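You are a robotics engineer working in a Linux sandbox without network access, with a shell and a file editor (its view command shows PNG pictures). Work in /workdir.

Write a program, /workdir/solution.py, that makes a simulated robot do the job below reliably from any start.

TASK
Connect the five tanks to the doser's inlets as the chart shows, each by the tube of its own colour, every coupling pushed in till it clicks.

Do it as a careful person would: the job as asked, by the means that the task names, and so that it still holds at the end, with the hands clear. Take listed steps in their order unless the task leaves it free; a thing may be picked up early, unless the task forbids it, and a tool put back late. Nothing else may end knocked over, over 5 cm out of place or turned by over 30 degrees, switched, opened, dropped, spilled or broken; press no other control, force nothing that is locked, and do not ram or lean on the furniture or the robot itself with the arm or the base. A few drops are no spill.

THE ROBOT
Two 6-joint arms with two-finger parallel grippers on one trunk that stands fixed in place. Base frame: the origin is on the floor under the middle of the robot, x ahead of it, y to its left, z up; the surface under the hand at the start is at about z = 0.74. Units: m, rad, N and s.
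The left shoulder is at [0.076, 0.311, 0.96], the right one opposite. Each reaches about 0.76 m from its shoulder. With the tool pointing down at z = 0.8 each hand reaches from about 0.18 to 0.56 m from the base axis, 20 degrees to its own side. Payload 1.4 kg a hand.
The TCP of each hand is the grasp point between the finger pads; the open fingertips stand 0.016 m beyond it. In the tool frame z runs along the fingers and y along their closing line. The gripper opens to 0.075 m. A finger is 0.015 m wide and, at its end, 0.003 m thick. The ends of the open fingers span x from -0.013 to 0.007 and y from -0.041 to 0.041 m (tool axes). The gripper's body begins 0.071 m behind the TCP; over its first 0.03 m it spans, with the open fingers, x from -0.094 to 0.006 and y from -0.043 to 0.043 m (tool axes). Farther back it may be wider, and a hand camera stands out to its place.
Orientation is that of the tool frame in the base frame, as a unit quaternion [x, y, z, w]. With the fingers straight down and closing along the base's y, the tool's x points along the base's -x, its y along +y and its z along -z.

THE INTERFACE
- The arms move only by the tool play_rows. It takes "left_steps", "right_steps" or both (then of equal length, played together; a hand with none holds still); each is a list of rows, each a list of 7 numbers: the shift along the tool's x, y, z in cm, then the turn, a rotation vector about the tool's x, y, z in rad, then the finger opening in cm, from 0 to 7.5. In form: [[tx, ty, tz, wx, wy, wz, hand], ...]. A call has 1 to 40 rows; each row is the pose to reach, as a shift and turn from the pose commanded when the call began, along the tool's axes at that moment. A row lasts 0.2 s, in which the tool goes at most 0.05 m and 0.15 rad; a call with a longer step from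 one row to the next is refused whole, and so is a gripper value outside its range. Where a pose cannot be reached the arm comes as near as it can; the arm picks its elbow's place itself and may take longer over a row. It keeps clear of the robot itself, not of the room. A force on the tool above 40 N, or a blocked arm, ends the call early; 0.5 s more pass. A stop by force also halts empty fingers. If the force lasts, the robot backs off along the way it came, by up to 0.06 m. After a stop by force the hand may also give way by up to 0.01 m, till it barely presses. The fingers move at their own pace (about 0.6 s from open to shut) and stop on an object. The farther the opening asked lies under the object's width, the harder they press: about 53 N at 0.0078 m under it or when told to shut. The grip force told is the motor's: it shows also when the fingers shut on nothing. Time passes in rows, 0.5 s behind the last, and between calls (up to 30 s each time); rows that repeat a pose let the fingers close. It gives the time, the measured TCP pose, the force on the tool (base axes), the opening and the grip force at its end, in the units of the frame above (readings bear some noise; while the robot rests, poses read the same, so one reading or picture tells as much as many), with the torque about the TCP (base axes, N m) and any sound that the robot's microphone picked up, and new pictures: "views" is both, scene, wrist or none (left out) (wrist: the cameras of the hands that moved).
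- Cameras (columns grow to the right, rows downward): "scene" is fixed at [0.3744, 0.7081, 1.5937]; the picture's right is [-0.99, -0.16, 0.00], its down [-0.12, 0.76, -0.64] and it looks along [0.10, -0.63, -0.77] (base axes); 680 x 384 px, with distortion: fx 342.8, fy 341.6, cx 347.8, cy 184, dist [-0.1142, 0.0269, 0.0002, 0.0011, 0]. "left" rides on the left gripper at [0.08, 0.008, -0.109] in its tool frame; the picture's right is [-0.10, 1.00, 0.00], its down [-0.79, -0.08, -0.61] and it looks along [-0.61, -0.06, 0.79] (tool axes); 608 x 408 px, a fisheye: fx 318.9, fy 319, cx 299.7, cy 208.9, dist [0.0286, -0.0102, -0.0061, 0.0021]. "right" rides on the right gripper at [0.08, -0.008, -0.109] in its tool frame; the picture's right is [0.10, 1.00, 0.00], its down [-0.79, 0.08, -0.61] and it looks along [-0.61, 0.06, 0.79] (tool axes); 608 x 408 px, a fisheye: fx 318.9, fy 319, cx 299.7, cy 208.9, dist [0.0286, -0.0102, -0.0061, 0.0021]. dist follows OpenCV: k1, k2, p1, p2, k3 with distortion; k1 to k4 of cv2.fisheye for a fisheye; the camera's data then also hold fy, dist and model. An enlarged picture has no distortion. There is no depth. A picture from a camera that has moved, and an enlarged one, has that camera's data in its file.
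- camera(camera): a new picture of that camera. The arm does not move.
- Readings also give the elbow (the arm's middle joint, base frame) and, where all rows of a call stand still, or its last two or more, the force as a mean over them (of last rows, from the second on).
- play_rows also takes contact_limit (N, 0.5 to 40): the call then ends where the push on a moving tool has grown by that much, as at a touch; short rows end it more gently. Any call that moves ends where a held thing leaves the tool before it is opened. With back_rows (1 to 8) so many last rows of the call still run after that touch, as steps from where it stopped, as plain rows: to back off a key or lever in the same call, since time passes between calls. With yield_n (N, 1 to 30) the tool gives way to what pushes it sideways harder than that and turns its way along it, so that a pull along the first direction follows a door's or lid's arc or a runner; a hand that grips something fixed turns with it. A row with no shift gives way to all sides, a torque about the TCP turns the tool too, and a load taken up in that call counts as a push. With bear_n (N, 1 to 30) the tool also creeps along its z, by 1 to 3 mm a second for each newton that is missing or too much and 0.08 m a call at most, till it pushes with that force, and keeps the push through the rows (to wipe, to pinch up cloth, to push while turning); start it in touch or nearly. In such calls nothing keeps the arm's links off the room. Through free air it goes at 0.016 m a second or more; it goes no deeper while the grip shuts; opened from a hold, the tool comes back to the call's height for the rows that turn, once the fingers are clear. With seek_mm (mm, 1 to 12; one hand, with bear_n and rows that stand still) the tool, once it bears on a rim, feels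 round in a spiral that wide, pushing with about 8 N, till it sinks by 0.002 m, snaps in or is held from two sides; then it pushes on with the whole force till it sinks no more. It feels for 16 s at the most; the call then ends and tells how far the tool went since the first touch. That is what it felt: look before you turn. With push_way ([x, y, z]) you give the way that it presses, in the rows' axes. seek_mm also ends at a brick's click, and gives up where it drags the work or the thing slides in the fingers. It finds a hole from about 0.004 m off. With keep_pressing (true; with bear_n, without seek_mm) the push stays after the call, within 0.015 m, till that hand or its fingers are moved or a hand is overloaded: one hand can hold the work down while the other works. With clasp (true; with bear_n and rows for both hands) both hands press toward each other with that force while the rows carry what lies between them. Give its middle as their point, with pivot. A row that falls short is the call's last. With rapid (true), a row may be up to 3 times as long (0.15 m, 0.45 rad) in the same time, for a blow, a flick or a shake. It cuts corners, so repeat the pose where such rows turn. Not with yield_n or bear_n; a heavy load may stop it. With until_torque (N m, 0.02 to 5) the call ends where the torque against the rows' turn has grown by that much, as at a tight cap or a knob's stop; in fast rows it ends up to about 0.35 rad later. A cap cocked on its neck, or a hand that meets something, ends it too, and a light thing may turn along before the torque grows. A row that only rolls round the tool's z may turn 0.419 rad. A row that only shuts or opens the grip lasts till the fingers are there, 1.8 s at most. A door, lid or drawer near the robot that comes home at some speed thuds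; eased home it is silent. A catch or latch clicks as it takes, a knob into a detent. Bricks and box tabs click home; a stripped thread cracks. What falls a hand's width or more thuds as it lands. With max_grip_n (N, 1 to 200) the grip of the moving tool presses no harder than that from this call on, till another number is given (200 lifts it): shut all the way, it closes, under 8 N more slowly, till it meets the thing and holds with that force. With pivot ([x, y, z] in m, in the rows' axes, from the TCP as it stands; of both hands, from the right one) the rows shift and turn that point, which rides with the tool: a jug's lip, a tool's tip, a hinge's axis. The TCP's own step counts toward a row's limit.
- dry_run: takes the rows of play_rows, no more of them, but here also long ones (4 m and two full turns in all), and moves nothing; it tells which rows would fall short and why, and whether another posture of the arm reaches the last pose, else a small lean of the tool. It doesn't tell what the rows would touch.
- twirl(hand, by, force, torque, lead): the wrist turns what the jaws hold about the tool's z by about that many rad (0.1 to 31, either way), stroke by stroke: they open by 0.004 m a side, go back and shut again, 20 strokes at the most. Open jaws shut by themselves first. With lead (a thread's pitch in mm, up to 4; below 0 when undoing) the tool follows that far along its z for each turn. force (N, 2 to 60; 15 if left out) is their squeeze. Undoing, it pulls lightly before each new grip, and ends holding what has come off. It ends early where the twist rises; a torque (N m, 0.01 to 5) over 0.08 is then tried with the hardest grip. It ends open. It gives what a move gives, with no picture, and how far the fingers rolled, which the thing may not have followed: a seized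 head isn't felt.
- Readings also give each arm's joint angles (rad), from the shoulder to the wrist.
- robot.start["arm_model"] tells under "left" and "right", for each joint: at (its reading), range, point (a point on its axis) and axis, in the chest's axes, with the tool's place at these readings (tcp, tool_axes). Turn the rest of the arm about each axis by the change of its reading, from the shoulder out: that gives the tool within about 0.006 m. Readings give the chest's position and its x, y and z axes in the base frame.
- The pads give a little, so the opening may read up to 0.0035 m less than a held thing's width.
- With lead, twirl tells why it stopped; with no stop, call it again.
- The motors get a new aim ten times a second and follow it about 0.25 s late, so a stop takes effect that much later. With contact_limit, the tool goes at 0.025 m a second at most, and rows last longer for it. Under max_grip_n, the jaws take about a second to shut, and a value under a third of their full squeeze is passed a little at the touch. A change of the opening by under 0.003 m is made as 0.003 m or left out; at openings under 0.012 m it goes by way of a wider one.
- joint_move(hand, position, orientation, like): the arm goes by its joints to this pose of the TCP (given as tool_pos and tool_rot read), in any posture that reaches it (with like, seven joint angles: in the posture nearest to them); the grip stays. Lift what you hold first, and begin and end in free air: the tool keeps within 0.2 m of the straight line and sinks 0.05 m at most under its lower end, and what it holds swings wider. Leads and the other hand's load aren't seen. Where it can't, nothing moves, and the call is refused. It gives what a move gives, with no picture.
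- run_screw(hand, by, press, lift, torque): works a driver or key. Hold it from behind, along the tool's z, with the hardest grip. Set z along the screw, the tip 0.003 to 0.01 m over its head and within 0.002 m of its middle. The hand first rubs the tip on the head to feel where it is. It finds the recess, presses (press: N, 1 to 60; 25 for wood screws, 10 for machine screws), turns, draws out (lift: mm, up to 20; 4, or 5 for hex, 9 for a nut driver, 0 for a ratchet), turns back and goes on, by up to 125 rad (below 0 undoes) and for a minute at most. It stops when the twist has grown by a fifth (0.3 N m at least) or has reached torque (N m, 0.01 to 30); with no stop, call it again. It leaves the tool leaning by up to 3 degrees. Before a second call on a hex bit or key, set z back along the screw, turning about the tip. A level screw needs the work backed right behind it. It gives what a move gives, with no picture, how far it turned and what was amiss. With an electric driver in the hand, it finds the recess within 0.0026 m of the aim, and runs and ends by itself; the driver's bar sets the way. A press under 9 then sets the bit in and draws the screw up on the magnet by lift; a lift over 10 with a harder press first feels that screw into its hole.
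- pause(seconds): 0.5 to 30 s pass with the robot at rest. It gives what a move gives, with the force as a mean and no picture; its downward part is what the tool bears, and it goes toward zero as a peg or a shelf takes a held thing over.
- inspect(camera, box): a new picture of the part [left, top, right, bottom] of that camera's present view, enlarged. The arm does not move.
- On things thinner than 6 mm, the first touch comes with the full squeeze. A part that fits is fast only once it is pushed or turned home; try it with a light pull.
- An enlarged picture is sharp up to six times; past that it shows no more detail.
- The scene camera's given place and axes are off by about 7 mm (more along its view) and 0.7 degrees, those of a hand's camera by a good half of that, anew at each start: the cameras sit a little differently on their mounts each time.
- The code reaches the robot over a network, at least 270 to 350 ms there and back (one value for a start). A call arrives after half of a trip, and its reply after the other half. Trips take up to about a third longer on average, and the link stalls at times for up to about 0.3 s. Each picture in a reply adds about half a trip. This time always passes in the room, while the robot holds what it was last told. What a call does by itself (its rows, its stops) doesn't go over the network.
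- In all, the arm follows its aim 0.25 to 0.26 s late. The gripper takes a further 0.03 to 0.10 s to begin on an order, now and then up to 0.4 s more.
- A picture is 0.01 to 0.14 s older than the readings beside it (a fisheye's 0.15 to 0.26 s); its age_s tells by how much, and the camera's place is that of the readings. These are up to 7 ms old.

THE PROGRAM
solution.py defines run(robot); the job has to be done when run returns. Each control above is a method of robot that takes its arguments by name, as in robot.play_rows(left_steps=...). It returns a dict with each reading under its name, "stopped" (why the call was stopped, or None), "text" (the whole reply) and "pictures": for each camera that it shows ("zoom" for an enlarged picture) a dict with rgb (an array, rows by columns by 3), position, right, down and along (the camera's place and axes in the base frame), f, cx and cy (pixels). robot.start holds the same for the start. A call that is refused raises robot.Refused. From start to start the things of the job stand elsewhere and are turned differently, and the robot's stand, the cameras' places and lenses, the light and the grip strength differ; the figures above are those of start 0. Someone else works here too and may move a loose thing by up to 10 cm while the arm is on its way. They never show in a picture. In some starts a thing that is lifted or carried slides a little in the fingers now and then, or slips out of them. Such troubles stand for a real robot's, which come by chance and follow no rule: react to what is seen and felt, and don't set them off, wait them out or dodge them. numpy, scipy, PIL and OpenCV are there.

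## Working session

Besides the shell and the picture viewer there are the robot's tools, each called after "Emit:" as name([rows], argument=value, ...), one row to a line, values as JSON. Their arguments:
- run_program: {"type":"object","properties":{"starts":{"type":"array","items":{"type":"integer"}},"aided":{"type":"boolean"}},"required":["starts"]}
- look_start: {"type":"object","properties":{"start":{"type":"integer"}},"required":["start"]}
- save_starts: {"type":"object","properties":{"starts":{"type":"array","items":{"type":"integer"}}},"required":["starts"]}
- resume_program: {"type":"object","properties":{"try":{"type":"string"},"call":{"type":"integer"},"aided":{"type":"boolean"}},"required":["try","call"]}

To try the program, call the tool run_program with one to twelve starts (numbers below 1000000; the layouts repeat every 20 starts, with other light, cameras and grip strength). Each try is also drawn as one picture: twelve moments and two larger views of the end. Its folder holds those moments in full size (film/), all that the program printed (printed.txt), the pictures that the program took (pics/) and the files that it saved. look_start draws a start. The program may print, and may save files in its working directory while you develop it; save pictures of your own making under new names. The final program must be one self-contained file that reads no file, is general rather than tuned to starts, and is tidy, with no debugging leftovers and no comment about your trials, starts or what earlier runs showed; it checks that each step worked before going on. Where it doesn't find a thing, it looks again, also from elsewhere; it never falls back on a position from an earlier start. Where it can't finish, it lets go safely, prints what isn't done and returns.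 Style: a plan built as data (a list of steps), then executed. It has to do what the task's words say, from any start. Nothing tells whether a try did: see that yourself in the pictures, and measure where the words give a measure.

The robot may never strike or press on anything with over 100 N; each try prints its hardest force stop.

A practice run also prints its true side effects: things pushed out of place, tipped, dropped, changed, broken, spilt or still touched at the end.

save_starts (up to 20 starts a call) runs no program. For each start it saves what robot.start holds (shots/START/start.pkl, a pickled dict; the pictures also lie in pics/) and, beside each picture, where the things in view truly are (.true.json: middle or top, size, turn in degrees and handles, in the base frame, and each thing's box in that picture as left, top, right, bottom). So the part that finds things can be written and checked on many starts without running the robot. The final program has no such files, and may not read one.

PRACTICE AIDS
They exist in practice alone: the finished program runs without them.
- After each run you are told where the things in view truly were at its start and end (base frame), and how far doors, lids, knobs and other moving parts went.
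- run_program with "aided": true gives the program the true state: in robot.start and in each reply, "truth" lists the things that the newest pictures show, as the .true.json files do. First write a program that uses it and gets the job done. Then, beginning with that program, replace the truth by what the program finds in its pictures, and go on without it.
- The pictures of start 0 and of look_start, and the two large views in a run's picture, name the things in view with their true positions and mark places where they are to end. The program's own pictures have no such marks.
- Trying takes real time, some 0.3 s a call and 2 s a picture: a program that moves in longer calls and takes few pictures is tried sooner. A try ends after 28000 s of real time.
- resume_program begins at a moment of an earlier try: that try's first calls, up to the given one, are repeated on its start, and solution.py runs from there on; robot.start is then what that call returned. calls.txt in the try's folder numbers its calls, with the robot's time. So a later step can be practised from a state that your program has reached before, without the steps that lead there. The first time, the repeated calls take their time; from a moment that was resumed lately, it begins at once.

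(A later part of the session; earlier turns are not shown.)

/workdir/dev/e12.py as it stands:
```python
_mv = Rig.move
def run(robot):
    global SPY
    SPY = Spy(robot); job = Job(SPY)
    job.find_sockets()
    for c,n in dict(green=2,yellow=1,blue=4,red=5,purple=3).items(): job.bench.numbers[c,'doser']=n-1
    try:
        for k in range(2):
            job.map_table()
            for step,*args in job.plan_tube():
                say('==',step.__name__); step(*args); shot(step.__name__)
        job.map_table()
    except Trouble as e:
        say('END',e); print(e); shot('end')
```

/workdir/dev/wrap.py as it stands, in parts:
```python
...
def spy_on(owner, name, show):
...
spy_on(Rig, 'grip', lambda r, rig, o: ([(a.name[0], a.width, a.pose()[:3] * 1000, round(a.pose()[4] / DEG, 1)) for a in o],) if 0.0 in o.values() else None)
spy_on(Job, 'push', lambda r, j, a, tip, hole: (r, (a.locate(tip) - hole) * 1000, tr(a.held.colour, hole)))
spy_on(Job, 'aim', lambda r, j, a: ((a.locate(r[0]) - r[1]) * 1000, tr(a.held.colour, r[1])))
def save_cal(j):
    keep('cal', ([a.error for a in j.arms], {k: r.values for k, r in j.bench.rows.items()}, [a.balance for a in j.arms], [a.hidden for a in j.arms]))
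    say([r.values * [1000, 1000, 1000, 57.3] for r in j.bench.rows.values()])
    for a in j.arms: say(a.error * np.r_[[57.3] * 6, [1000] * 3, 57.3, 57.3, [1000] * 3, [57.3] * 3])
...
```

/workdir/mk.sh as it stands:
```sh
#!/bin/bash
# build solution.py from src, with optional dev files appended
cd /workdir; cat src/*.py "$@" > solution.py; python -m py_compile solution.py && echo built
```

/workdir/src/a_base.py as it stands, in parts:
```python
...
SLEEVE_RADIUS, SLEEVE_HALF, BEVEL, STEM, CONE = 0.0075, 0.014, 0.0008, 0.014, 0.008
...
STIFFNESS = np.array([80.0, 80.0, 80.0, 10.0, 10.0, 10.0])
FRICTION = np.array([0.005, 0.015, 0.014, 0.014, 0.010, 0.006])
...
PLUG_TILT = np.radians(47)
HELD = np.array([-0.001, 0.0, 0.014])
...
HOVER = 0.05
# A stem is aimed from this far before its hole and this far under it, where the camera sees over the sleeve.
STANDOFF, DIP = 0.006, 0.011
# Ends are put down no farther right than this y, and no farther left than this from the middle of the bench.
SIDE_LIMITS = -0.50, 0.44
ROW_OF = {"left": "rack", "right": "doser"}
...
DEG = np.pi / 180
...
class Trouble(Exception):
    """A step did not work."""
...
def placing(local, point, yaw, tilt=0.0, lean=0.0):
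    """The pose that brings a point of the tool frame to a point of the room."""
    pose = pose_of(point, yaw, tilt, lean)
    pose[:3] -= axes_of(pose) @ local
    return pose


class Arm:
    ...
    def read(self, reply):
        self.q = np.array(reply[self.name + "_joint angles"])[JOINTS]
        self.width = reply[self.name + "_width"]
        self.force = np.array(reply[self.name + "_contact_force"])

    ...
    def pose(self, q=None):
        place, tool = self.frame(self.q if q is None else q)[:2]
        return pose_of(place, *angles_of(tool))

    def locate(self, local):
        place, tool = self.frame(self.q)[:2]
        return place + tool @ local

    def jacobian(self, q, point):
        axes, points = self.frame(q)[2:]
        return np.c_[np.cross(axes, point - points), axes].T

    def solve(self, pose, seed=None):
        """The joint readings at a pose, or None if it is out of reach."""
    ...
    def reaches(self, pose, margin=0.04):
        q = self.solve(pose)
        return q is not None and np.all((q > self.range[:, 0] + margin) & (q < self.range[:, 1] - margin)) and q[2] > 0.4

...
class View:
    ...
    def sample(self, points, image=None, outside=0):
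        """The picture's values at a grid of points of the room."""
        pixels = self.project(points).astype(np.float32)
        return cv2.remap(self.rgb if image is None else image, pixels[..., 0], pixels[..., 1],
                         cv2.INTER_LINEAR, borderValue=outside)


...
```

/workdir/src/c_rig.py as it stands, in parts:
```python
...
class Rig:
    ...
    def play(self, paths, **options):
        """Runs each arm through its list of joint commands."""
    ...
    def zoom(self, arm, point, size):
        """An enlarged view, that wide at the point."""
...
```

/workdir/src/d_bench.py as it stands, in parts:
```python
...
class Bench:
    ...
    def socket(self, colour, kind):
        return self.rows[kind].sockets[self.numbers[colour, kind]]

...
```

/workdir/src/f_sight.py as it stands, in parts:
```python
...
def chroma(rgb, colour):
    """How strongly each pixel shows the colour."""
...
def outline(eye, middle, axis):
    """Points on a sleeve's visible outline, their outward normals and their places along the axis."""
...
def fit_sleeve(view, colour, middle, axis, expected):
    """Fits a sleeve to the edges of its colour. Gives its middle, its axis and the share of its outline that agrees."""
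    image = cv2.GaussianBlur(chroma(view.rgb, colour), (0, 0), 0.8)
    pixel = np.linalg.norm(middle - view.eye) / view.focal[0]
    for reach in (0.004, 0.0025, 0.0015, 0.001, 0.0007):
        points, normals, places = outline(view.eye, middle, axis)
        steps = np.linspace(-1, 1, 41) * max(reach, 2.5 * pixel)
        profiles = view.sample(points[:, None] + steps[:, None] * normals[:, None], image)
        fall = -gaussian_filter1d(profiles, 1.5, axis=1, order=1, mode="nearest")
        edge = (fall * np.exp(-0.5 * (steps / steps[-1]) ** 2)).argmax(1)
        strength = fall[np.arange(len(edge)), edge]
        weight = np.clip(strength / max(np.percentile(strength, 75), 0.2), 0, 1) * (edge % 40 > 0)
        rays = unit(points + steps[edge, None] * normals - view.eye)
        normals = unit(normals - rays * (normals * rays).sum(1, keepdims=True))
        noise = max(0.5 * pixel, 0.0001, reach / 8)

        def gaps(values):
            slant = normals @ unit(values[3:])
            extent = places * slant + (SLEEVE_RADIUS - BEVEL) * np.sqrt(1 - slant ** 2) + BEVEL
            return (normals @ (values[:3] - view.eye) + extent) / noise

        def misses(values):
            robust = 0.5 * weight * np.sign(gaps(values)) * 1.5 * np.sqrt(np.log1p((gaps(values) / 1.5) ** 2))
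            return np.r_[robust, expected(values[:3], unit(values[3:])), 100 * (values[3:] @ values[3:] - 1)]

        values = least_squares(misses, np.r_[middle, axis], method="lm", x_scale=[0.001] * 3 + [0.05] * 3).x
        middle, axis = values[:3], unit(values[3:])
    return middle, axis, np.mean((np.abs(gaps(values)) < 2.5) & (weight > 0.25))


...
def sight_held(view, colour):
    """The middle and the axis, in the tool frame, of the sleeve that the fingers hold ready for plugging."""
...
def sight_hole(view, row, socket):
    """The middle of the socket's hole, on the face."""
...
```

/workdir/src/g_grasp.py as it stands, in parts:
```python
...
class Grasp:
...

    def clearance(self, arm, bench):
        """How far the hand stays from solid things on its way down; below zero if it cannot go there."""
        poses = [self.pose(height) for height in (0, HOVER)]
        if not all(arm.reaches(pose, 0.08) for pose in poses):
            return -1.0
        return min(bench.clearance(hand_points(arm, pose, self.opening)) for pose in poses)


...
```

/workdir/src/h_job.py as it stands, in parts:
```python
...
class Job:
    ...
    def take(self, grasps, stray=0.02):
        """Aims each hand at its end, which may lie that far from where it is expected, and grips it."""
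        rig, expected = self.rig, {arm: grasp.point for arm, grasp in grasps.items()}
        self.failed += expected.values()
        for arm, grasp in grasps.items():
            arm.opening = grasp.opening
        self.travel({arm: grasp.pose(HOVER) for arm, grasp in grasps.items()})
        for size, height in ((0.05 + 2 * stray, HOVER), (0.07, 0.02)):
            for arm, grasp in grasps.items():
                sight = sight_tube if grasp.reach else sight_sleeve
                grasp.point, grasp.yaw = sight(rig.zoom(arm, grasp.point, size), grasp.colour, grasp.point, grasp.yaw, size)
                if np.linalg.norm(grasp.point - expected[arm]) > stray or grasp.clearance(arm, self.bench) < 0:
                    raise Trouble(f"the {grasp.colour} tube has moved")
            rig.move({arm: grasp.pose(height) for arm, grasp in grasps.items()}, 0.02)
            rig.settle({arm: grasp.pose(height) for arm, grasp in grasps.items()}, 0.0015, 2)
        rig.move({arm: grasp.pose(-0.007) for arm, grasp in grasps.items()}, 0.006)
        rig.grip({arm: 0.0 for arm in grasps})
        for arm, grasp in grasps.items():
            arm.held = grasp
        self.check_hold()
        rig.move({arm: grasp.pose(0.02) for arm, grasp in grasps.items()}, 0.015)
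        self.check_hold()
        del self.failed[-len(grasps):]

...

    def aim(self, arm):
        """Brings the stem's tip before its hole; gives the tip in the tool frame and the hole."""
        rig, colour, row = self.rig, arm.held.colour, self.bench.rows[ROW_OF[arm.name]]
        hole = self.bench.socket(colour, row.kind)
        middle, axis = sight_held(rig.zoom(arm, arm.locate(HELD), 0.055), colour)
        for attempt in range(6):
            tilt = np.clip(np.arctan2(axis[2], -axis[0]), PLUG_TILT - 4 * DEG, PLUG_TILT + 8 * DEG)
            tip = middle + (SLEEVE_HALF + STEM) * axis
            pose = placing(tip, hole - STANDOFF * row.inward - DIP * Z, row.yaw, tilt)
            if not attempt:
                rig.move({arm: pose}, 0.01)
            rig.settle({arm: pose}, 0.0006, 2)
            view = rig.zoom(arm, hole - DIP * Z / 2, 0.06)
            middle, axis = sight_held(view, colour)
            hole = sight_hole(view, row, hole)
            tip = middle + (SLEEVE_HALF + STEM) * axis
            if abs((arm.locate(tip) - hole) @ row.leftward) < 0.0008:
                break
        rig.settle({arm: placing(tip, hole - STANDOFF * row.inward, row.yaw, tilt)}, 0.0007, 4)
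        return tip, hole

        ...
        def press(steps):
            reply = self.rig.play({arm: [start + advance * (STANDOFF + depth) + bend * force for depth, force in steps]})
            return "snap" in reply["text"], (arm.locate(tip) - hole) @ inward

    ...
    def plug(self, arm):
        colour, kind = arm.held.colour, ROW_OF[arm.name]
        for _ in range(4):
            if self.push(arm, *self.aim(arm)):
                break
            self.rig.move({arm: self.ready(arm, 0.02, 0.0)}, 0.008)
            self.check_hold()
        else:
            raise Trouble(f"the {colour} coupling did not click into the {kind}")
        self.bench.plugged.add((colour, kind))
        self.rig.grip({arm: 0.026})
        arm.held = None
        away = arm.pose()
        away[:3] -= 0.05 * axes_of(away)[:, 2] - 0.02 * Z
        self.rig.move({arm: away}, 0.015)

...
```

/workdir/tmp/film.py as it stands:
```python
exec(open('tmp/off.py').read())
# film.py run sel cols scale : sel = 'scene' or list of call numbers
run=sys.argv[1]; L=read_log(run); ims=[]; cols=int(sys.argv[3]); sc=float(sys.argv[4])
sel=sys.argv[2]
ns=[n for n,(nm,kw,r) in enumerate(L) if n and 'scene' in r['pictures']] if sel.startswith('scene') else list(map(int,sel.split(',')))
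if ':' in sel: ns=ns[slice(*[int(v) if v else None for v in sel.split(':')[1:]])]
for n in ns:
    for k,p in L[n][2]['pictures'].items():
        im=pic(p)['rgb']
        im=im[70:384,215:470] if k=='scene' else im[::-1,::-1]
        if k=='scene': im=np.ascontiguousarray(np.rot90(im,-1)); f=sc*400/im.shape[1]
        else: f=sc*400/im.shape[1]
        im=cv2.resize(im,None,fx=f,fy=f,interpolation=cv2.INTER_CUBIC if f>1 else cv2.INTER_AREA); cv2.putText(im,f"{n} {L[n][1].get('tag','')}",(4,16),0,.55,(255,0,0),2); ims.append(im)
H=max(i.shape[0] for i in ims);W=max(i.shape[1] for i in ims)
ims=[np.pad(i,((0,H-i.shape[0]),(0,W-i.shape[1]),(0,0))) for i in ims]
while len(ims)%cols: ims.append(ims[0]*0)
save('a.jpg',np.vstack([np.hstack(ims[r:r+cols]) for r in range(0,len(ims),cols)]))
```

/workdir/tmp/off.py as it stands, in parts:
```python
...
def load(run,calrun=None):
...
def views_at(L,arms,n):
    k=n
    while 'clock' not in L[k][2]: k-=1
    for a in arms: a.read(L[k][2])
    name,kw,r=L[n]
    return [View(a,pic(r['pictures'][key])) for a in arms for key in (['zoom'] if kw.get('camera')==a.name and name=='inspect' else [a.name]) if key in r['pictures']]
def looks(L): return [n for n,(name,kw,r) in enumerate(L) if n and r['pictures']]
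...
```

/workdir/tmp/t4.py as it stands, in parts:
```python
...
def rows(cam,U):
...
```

View /workdir/tmp/a.jpg

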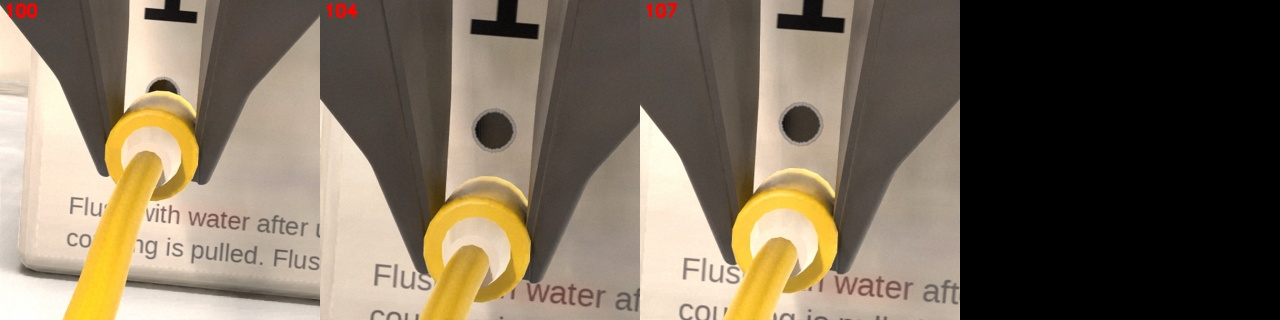

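```bash
cd /workdir; python - <<'E'
s=open('/workdir/src/f_sight.py').read()
s=s.replace('''    image = cv2.GaussianBlur(chroma(view.rgb, colour), (0, 0), 0.8)
''','''    image = cv2.GaussianBlur(chroma(view.rgb, colour), (0, 0), 0.8)
    # Reflections wash the colour out toward the edges, so a part of its full strength counts as all of it.
    full = np.percentile(view.sample(outline(view.eye, middle, axis)[0][None] * 0.6 + 0.4 * middle, image), 75)
    image = np.tanh(image / max(0.35 * full, 10)) * 100
''')
open('/workdir/src/f_sight.py','w').write(s)
s=open('/workdir/src/h_job.py').read()
a=s.index("    def aim(self, arm):"); b=s.index("        self.bench.plugged.add(")
s=s[:a]+'''    def press(self, arm, tip, point, tilt, forces, afresh):
        """Presses the stem's tip at a point with one force after another; afresh, it first draws back and comes in
        straight. Each joint is commanded as far beyond its place as friction and the force hold it back."""
        row = self.bench.rows[ROW_OF[arm.name]]
        goal = arm.solve(placing(tip, point, row.yaw, tilt), arm.q)
        slope = arm.jacobian(goal, point)
        advance, bend = np.linalg.solve(slope, np.r_[row.inward, 0, 0, 0]), slope[:3].T @ row.inward / STIFFNESS
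        lead = 0.7 * FRICTION * np.where(advance < 0, -1, 1)
        stops = [goal + lead + bend * force for force in forces]
        if afresh:
            stops[:0] = [goal - 0.013 * advance - 2 * lead] * 2 + list(goal + lead - np.outer([9, 6, 3, 0, 0], advance) / 1000)
        path = [arm.command]
        for stop in stops:
            path += list(np.linspace(path[-1], stop, 2 + int(np.abs(stop - path[-1]).sum() / 0.13))[1:])
        return "snap" in self.rig.play({arm: path[1:]})["text"]

    def enter(self, arm):
        """Gets the stem's tip into its hole. A touch on the face under the hole shows where both are, and each
        touch after that makes up for the miss of the one before. Gives the tip, the hole and the tilt."""
        rig, colour, row = self.rig, arm.held.colour, self.bench.rows[ROW_OF[arm.name]]
        hole = self.bench.socket(colour, row.kind)
        middle, axis = sight_held(rig.zoom(arm, arm.locate(HELD), 0.055), colour)
        tilt = np.clip(np.arctan2(axis[2], -axis[0]), PLUG_TILT - 2 * DEG, PLUG_TILT + 6 * DEG)
        tip, aim = middle + (SLEEVE_HALF + STEM) * axis, hole - DIP * Z + 0.003 * row.inward
        self.press(arm, tip, aim, tilt, TOUCH, True)
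        hole = hole + row.inward * ((arm.locate(tip) - hole) @ row.inward)
        view = rig.zoom(arm, hole - DIP * Z / 2, 0.06)
        middle, axis = sight_held(view, colour)
        tip, hole = middle + (SLEEVE_HALF + STEM) * axis, sight_hole(view, row, hole)
        for aside, up in SEARCH:
            miss = hole + aside * row.leftward + up * Z - arm.locate(tip)
            aim = aim + miss + row.inward * ((hole - aim - miss) @ row.inward - 0.001)
            self.press(arm, tip, aim, tilt, TOUCH, True)
            if (arm.locate(tip) - hole) @ row.inward > 0.0025:
                return tip, aim, tilt
        raise Trouble(f"the {colour} coupling does not enter the {row.kind}")

    def plug(self, arm):
        colour, kind = arm.held.colour, ROW_OF[arm.name]
        tip, aim, tilt = self.enter(arm)
        home = aim + 0.009 * self.bench.rows[kind].inward
        if not any(self.press(arm, tip, home, tilt, [TOUCH[-1], most, most, most, 0], False) for most in THRUSTS):
            raise Trouble(f"the {colour} coupling did not click into the {kind}")
'''+s[b:]
s=s.replace("grasp.clearance(arm, self.bench) < 0:","grasp.clearance(arm, self.bench, 0) < -0.002:")
open('/workdir/src/h_job.py','w').write(s)
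s=open('/workdir/src/g_grasp.py').read()
s=s.replace("def clearance(self, arm, bench):","def clearance(self, arm, bench, margin=0.12):").replace("arm.reaches(pose, 0.08) for pose in poses","arm.reaches(pose, margin) for pose in poses")
open('/workdir/src/g_grasp.py','w').write(s)
s=open('/workdir/src/a_base.py').read()
s=s.replace('''# A stem is aimed from this far before its hole and this far under it, where the camera sees over the sleeve.
STANDOFF, DIP = 0.006, 0.011
''','''# A stem first touches the face this far under its hole, where the camera sees over the sleeve.
DIP = 0.012
# Where it then tries the hole, to the left and up; the forces (N) of a touch, and of the pushes that click it home.
SEARCH = 0.001 * np.array([(0, 0)] * 3 + [(0, 2.5), (0, -2.5), (2.5, 0), (-2.5, 0), (0, 5), (0, -5)])
TOUCH, THRUSTS = (2, 4, 6, 8, 8, 8), (25, 29, 33)
''')
open('/workdir/src/a_base.py','w').write(s)
s=open('/workdir/dev/wrap.py').read()
a=s.index("spy_on(Job, 'push'"); b=s.index("def save_cal")
s=s[:a]+'''spy_on(Job, 'press', lambda r, j, a, tip, p, t, F, af: (max(F), r, 'aim', p * 1000, 'at', a.locate(tip) * 1000, a.force))
'''+s[b:]
open('/workdir/dev/wrap.py','w').write(s)
E
cat > tmp/v6.py <<'E'
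exec(open('tmp/off.py').read())
for run,cal in (('014_start5',None),('016_start5','015_start5')):
    L,arms,bench=load(run,cal)
    for n in looks(L):
        if L[n][0]=='inspect' and n>(77 if not cal else 0):
            v=views_at(L,arms,n)[0]; t=time.time(); m,a=sight_held(v,'yellow'); print(n,v.arm.name[0],m*1000,np.array([np.arctan2(a[2],-a[0]),a[1]])/DEG,(m+0.028*a)*1000,'%.2f'%(time.time()-t))
E
python tmp/v6.py; sed -i 's/say(.==.,step.__name__); step(\*args); shot(step.__name__)/say("==",step.__name__); step(*args); shot(step.__name__)/; s/            job.map_table()$/            job.map_table(); snapshot(job)/' dev/e12.py; sed -i 's/range(2)/range(5)/' dev/e12.py; ./mk.sh dev/wrap.py dev/e12.py
```

```text
78 l [-0.7 -0.   9.9] [46.9 -0.4] [-19.9  -0.2  30.3] 0.04
82 l [-1.  -0.1 10.3] [46.7 -0.5] [-20.2  -0.3  30.7] 0.04
85 l [-0.9 -0.  10.1] [46.9 -0.5] [-20.   -0.3  30.6] 0.04
88 l [-0.9 -0.1 10.2] [46.8 -0.5] [-20.1  -0.3  30.6] 0.04
91 l [-1.  -0.1 10.3] [46.8 -0.6] [-20.1  -0.4  30.7] 0.04
99 r [-1.1  0.4  9.8] [46.4  0.6] [-20.4   0.7  30.1] 0.03
103 r [-1.2  0.4 10. ] [46.4  0.7] [-20.5   0.7  30.3] 0.04
106 r [-1.2  0.4 10. ] [46.4  0.7] [-20.5   0.8  30.3] 0.04
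109 r [-1.2  0.5 10. ] [46.3  0.7] [-20.6   0.8  30.3] 0.04
112 r [-1.1  0.4  9.8] [46.5  0.7] [-20.3   0.8  30.1] 0.04
115 r [-1.2  0.4 10. ] [46.4  0.7] [-20.5   0.8  30.2] 0.04
1 l [-1.3  0.  10.5] [47.3 -0.3] [-20.3  -0.1  31. ] 0.04
5 l [-1.5 -0.  10.7] [47.1 -0.3] [-20.5  -0.2  31.3] 0.04
8 l [-1.2  0.1 10.3] [47.3 -0.4] [-20.2  -0.1  30.9] 0.04
11 l [-1.2  0.  10.4] [47.3 -0.4] [-20.2  -0.2  30.9] 0.04
100 r [-1.9  0.3 11. ] [47.1  0.2] [-21.    0.4  31.5] 0.04
104 r [-2.1  0.3 11.3] [47.   0.3] [-21.2   0.5  31.8] 0.04
107 r [-2.   0.3 11.1] [47.   0.3] [-21.    0.4  31.6] 0.04
built
```

```bash
cd /workdir; python - <<'E'
s=open('/workdir/src/f_sight.py').read()
a=s.index("    image = cv2.GaussianBlur(chroma"); b=s.index("        points, normals, places = outline")
s=s[:a]+'''    plain = cv2.GaussianBlur(chroma(view.rgb, colour), (0, 0), 0.8)
    # Reflections wash the colour out toward the edges, so at first a part of its strength counts as all of it.
    full = np.percentile(view.sample(outline(view.eye, middle, axis)[0][None] * 0.6 + 0.4 * middle, plain), 75)
    flat = np.tanh(plain / max(0.35 * full, 10)) * 100
    pixel = np.linalg.norm(middle - view.eye) / view.focal[0]
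    for reach, image in ((0.004, flat), (0.0025, flat), (0.0015, flat), (0.001, flat), (0.0005, plain)):
'''+s[b:]
s=s.replace("max(reach, 2.5 * pixel)","max(reach, 3 * pixel)")
open('/workdir/src/f_sight.py','w').write(s)
E
python tmp/v6.py | awk 'NR%3==0'; ./mk.sh dev/wrap.py dev/e12.py
```

```text
85 l [-2.  -0.2 11.7] [46.7 -0.5] [-21.2  -0.4  32.1] 0.04
99 r [-2.1  0.5 11.3] [46.3  0.6] [-21.4   0.8  31.5] 0.04
109 r [-2.1  0.5 11.4] [46.3  0.6] [-21.4   0.8  31.6] 0.04
1 l [-2.5 -0.1 12.2] [47.  -0.3] [-21.6  -0.3  32.7] 0.04
11 l [-2.4 -0.1 12.1] [47.1 -0.4] [-21.5  -0.3  32.6] 0.04
107 r [-2.9  0.4 12.5] [46.9  0.3] [-22.    0.6  32.9] 0.04
built
```

Emit:
run_program(starts=[10,5], aided=true)

```text
start 10: the program ran to its end; ended at 369 s after 193 calls; force stops 0; side effects: purple feed a is still touched; purple feed is still touched; picture: runs/017_start10/film.png
truly, at the start (base frame, m): green tube middle [0.349, 0.027, 0.743]; green coupling middle [0.343, 0.32, 0.747], turned 1.0 degrees; green coupling middle [0.356, -0.266, 0.747], turned 1.0 degrees; yellow tube middle [0.423, 0.031, 0.743]; yellow coupling middle [0.423, 0.324, 0.747], turned 0.0 degrees; yellow coupling middle [0.424, -0.262, 0.747], turned 0.0 degrees; blue tube middle [0.288, 0.096, 0.743]; blue coupling middle [0.274, 0.389, 0.747], turned 3.0 degrees; blue coupling middle [0.302, -0.197, 0.747], turned 3.0 degrees; red tube middle [0.39, 0.125, 0.743]; red coupling middle [0.364, 0.417, 0.747], turned 5.0 degrees; red coupling middle [0.414, -0.167, 0.747], turned 4.0 degrees; purple tube middle [0.313, 0.226, 0.743]; purple coupling middle [0.317, 0.519, 0.747], turned -1.0 degrees; purple coupling middle [0.311, -0.067, 0.747], turned -1.0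 degrees; filter column middle [0.338, -0.679, 0.782], turned -180.0 degrees
truly, at the end (base frame, m): green tube middle [0.327, 0.228, 0.761]; green coupling middle [0.444, 0.419, 0.79], turned -90.0 degrees; green coupling middle [0.444, 0.035, 0.79], turned 90.0 degrees; yellow tube middle [0.423, 0.031, 0.743]; yellow coupling middle [0.423, 0.324, 0.747], turned 0.0 degrees; yellow coupling middle [0.424, -0.262, 0.747], turned 0.0 degrees; blue tube middle [0.322, 0.123, 0.763]; blue coupling middle [0.44, 0.315, 0.79], turned -89.0 degrees; blue coupling middle [0.444, -0.065, 0.79], turned 90.0 degrees; red tube middle [0.39, 0.125, 0.743]; red coupling middle [0.364, 0.417, 0.747], turned 5.0 degrees; red coupling middle [0.414, -0.167, 0.747], turned 4.0 degrees; purple tube middle [0.167, 0.412, 0.726]; purple coupling middle [0.215, 0.474, 0.971], turned -29.0 degrees; purple coupling middle [0.174, 0.353, 0.44], turned -42.0 degrees
the purple coupling is not where it was

start 5: the program ran to its end; ended at 152 s after 86 calls; force stops 0; side effects: yellow feed b is still touched; picture: runs/017_start5/film.png
truly, at the start (base frame, m): green tube middle [0.351, 0.08, 0.743]; green coupling middle [0.337, 0.373, 0.747], turned 0.0 degrees; green coupling middle [0.366, -0.213, 0.747], turned 3.0 degrees; yellow tube middle [0.41, 0.154, 0.743]; yellow coupling middle [0.402, 0.447, 0.747], turned 2.0 degrees; yellow coupling middle [0.418, -0.139, 0.747], turned 2.0 degrees; blue tube middle [0.274, 0.134, 0.743]; blue coupling middle [0.278, 0.427, 0.747], turned -1.0 degrees; blue coupling middle [0.268, -0.159, 0.747], turned -1.0 degrees; red tube middle [0.365, 0.186, 0.743]; red coupling middle [0.348, 0.479, 0.747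], turned 3.0 degrees; red coupling middle [0.378, -0.107, 0.747], turned 3.0 degrees; purple tube middle [0.316, 0.164, 0.743]; purple coupling middle [0.314, 0.457, 0.747], turned 0.0 degrees; purple coupling middle [0.318, -0.129, 0.747], turned 0.0 degrees; filter column middle [0.338, -0.679, 0.782], turned -180.0 degrees
truly, at the end (base frame, m): green tube middle [0.35, 0.08, 0.743]; green coupling middle [0.337, 0.373, 0.747], turned 1.0 degrees; green coupling middle [0.366, -0.213, 0.747], turned 3.0 degrees; yellow tube middle [0.298, 0.231, 0.759]; yellow coupling middle [0.442, 0.367, 0.79], turned -90.0 degrees; yellow coupling middle [0.43, 0.087, 0.784], turned 90.0 degrees; blue tube middle [0.274, 0.134, 0.743]; blue coupling middle [0.278, 0.427, 0.747], turned -1.0 degrees; blue coupling middle [0.268, -0.159, 0.747], turned -1.0 degrees; red tube middle [0.364, 0.186, 0.743]; red coupling middle [0.348, 0.479, 0.748], turned 3.0 degrees; red coupling middle [0.378, -0.107, 0.748], turned 3.0 degrees; purple tube middle [0.316, 0.164, 0.743]; purple coupling middle [0.314, 0.457, 0.748], turned 0.0 degrees; purple coupling middle [0.318, -0.129, 0.748], turned 0.0 degrees
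the hole in the doser is not seen
```

```bash
cd /workdir; for s in 10 5; do grep -E "choose|press|!!|TROUBLE|END|rest" runs/017_start$s/dev.txt | sed 's/np.int64//g' | cut -c1-200; done
```

```text
[17] choose ['green [348 314] yaw 88 reach 0  t0 l-0 o31 c0.0', 'green [ 355 -267] yaw -89 reach 0  t0 l0 o33 c0.0'] {'red': ((0), 591), 'yellow': ((1), 590), 'green': ((0), 589), 'blue': ((0), 588), 
[36] resting_place green [338 588] yaw 90 reach 0  t47 l0 o34 c0.0
[52] resting_place green [ 338 -391] yaw -90 reach 0  t47 l0 o34 c0.0
[76] press 8 False aim [462.4 417.5 777.9] at [458.8 417.1 775.1] [-9.7 -0.2 -0.2]
[78] press 8 False aim [457.8 416.9 794.6] at [459.1 417.1 795.3] [-8.8  0.4 -0.3]
[79] press 8 False aim [457.8 416.2 790.9] at [460.2 415.3 792.3] [-7.8  0.3 -1.9]
[80] press 8 False aim [457.8 417.1 790.3] at [461.1 416.1 791.3] [-6.6 -0.7 -3.2]
[81] press 8 False aim [457.8 417.4 793.1] at [459.1 417.4 794.2] [-8.5 -0.2 -0.2]
[82] press 8 False aim [457.8 416.2 788.2] at [462.3 416.9 792. ] [-5.8 -0.4 -2.5]
[83] !! ['heard: snap']
[83] press 25 True aim [466.8 416.2 788.2] at [470.2 418.9 789.7] [-2.5 -0.1  3.3]
[88] press 8 False aim [460.6  32.7 777.9] at [462.4  31.7 778.9] [-7.8  0.8  0.3]
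[90] press 8 False aim [461.4  31.2 790.5] at [464.4  29.4 792.5] [-7.7 -0.8 -0.7]
[91] press 8 False aim [461.4  31.9 789.6] at [466.2  29.1 791.8] [-5.7  0.8 -1.8]
[92] !! ['heard: snap']
[92] press 25 True aim [470.4  31.8 789.6] at [474.   31.2 790.8] [2.2 0.8 0. ]
[100] choose ['blue [279 385] yaw 90 reach 0  t47 l0 o33 c-1.0', 'blue [ 301 -197] yaw -86 reach 0  t0 l0 o33 c0.0'] {'red': ((0), 594), 'yellow': ((1), 591), 'blue': ((0), 588), 'purple': ((0), 593)}
[119] resting_place blue [ 338 -391] yaw -90 reach 0  t47 l0 o34 c0.0
[143] press 8 False aim [462.1 313.5 777.9] at [456.9 313.3 773.7] [-8.   1.  -0.3]
[145] press 8 False aim [455.9 314.  796.4] at [458.  313.7 797.8] [-10.   -0.2   2.2]
[146] press 8 False aim [455.9 313.8 790.7] at [459.5 313.7 792.9] [-5.9  0.2 -2.2]
[147] press 25 False aim [464.9 313.8 790.7] at [466.  314.1 790.5] [-3.6 -1.1  2.7]
[148] !! ['heard: snap', 'stopped in row 10 (left hand): the arm was blocked; the commanded pose is now the measured one']
[148] press 29 True aim [464.9 313.8 790.7] at [466.5 313.7 790.4] [-3.2  0.4  1.9]
[153] press 8 False aim [460.  -67.3 777.9] at [461.3 -66.  783.4] [-8.4 -1.8  0.5]
[155] press 8 False aim [460.2 -71.3 786.2] at [464.7 -70.5 791.5] [-6.4 -1.3 -0.8]
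[156] !! ['heard: snap']
[156] press 25 True aim [469.2 -71.4 786.2] at [472.3 -68.3 790.2] [-1.9 -1.2  3.8]
[164] choose ['purple [322 517] yaw 90 reach 0  t47 l0 o33 c-1.0', 'purple [309 -66] yaw -91 reach 0 F t0 l-0 o33 c0.4'] {'red': ((1), 594), 'yellow': ((1), 598), 'purple': ((0), 591)}
[184] resting_place purple [ 338 -391] yaw -90 reach 0  t47 l0 o34 c0.0
[192] sight_sleeve TROUBLE the purple coupling is not where it was
[192] END the purple coupling is not where it was
[17] choose ['yellow [410 440] yaw 91 reach 0  t0 l-10 o33 c0.5', 'yellow [ 420 -141] yaw -88 reach 0  t0 l20 o33 c1.0'] {'red': ((0), 592), 'yellow': ((0), 588), 'green': ((0), 588), 'blue': ((0), 58
[34] resting_place yellow [340 546] yaw 90 reach 0  t47 l0 o34 c0.0
[52] resting_place yellow [ 340 -393] yaw -90 reach 0  t47 l0 o34 c0.0
[74] press 8 False aim [465.2 363.7 777.9] at [464.5 363.7 776. ] [-9.7  0.6  1. ]
[76] press 8 False aim [463.5 362.1 794.1] at [465.  361.9 795.2] [-8.4  0.1 -0.3]
[77] press 8 False aim [463.5 362.2 791. ] at [467.8 362.2 792.8] [-6.  -0.1 -2. ]
[78] press 25 False aim [472.5 362.1 791. ] at [472.6 362.3 791.4] [-4.9 -0.8  4.5]
[79] !! ['heard: snap', 'stopped in row 10 (left hand): the arm was blocked; the commanded pose is now the measured one']
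[79] press 29 True aim [472.5 362.1 791. ] at [475.3 362.1 791.3] [-3.4 -1.3  2. ]
[84] press 8 False aim [463.4  81.2 777.9] at [465.4  78.5 784.9] [-9.6 -2.3  0.5]
[85] sight_hole TROUBLE the hole in the doser is not seen
[85] END the hole in the doser is not seen
```

```bash
cd /workdir; tail -14 runs/017_start10/dev.txt | cut -c1-200; python tmp/film.py 017_start10 scene:6 4 1; python - <<'E'
exec(open('tmp/off.py').read())
L,arms,bench=load('017_start10')
for n in range(178,192):
    r=L[n][2]
    if 'clock' in r:
        for a in arms: a.read(r)
        print(n,[k[0] for k in L[n][1] if 'steps' in k],*[(a.pose()*[1000,1000,1000,57.3,57.3,57.3]).round() for a in arms],[a.width for a in arms],[a.force for a in arms])
E
```

```text
[156] !! ['heard: snap']
[156] press 25 True aim [469.2 -71.4 786.2] at [472.3 -68.3 790.2] [-1.9 -1.2  3.8]
[164] choose ['purple [322 517] yaw 90 reach 0  t47 l0 o33 c-1.0', 'purple [309 -66] yaw -91 reach 0 F t0 l-0 o33 c0.4'] {'red': (np.int64(1), 594), 'yellow': (np.int64(1), 598), 'purple': (np.int64(0
[164] == take
[167] sight_sleeve l [316.3 516.7 748.5] 89 true ([317, 519, 748], -1.0, 90)
[168] sight_sleeve r [310.2 -64.6 746.6] -91 true ([311, -67, 748], -1.0, 90)
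[172] sight_sleeve l [315.3 517.7 749.1] 89 true ([317, 519, 748], -1.0, 90)
[173] sight_sleeve r [309.7 -63.6 747.4] -91 true ([311, -67, 748], -1.0, 90)
[178] grip [('l', 0.0132, array([320.4, 508.2, 755. ]), np.float64(48.2)), ('r', 0.0137, array([307.2, -66.6, 755.6]), np.float64(-0.1))]
[180] == lift
[184] == regrasp
[184] resting_place purple [ 338 -391] yaw -90 reach 0  t47 l0 o34 c0.0
[192] sight_sleeve TROUBLE the purple coupling is not where it was
[192] END the purple coupling is not where it was
178 ['l', 'r'] [320. 508. 755.  89.  48.  -1.] [307. -67. 756.  89.  -0.   1.] [0.0132, 0.0137] [array([-3.1, -2.8,  7.7]), array([-1.1, -1.8,  4.3])]
179 ['l', 'r'] [324. 508. 778.  89.  48.  -2.] [309. -65. 777.  89.   0.   0.] [0.0132, 0.0137] [array([ 0.7,  0. , -2.2]), array([ 0.4, -0.6, -0.8])]
181 ['l', 'r'] [323. 489. 819.  90.  47.  -3.] [308. -48. 820.  90.  -0.   0.] [0.0132, 0.0137] [array([ 0.,  1., -1.]), array([-0.5, -1. , -2.2])]
182 ['l', 'r'] [304. 474. 957.  70.  48.  -2.] [308. -33. 960. 110.   0.   0.] [0.0132, 0.0137] [array([ 0.2,  0.3, -1. ]), array([-0.6, -1.5, -0.8])]
183 ['l', 'r'] [217. 466. 981.  61.  48.  -2.] [219. -23. 991. 120.  -0.  -0.] [0.0132, 0.0137] [array([0.9, 0.6, 1. ]), array([ 1.2,  2.1, -0.2])]
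185 ['r', 'l'] [217. 466. 981.  61.  48.  -2.] [221. -50. 987. 118.  -0.   0.] [0.0132, 0.0137] [array([0.5, 0. , 0.2]), array([ 0.8,  1.6, -0.2])]
186 ['r', 'l'] [217. 466. 981.  61.  48.  -2.] [221. -53. 964. 118.  -0.   0.] [0.0132, 0.0137] [array([0.1, 0.4, 0.6]), array([0.5, 1.7, 1. ])]
187 ['r'] [217. 466. 981.  61.  48.  -2.] [222. -52. 937. 118.   0.  -1.] [0.0132, 0.0137] [array([1.3, 0.6, 0.7]), array([0.4, 0.2, 1.1])]
188 ['r'] [217. 466. 981.  61.  48.  -2.] [222. -52. 937. 118.   0.  -1.] [0.0132, 0.0367] [array([ 0.9,  1. , -0.3]), array([ 0.8, -0.3,  1.3])]
189 ['r'] [217. 466. 981.  61.  48.  -2.] [227. -50. 989. 118.  -0.  -1.] [0.0132, 0.0367] [array([ 1.1, -0.9, -0.8]), array([ 0.4, -1.4, -1. ])]
190 ['r'] [217. 466. 981.  61.  48.  -2.] [ 223.  -43. 1048.  -19.   37.    1.] [0.0132, 0.0336] [array([ 0.3,  0.1, -0.6]), array([-0.4, -2.1, -1.2])]
191 ['r'] [217. 466. 981.  61.  48.  -2.] [211. -41. 973. -19.  37.  -0.] [0.0132, 0.0336] [array([1.2, 0.2, 1.1]), array([-0.8,  0.9,  1. ])]
```

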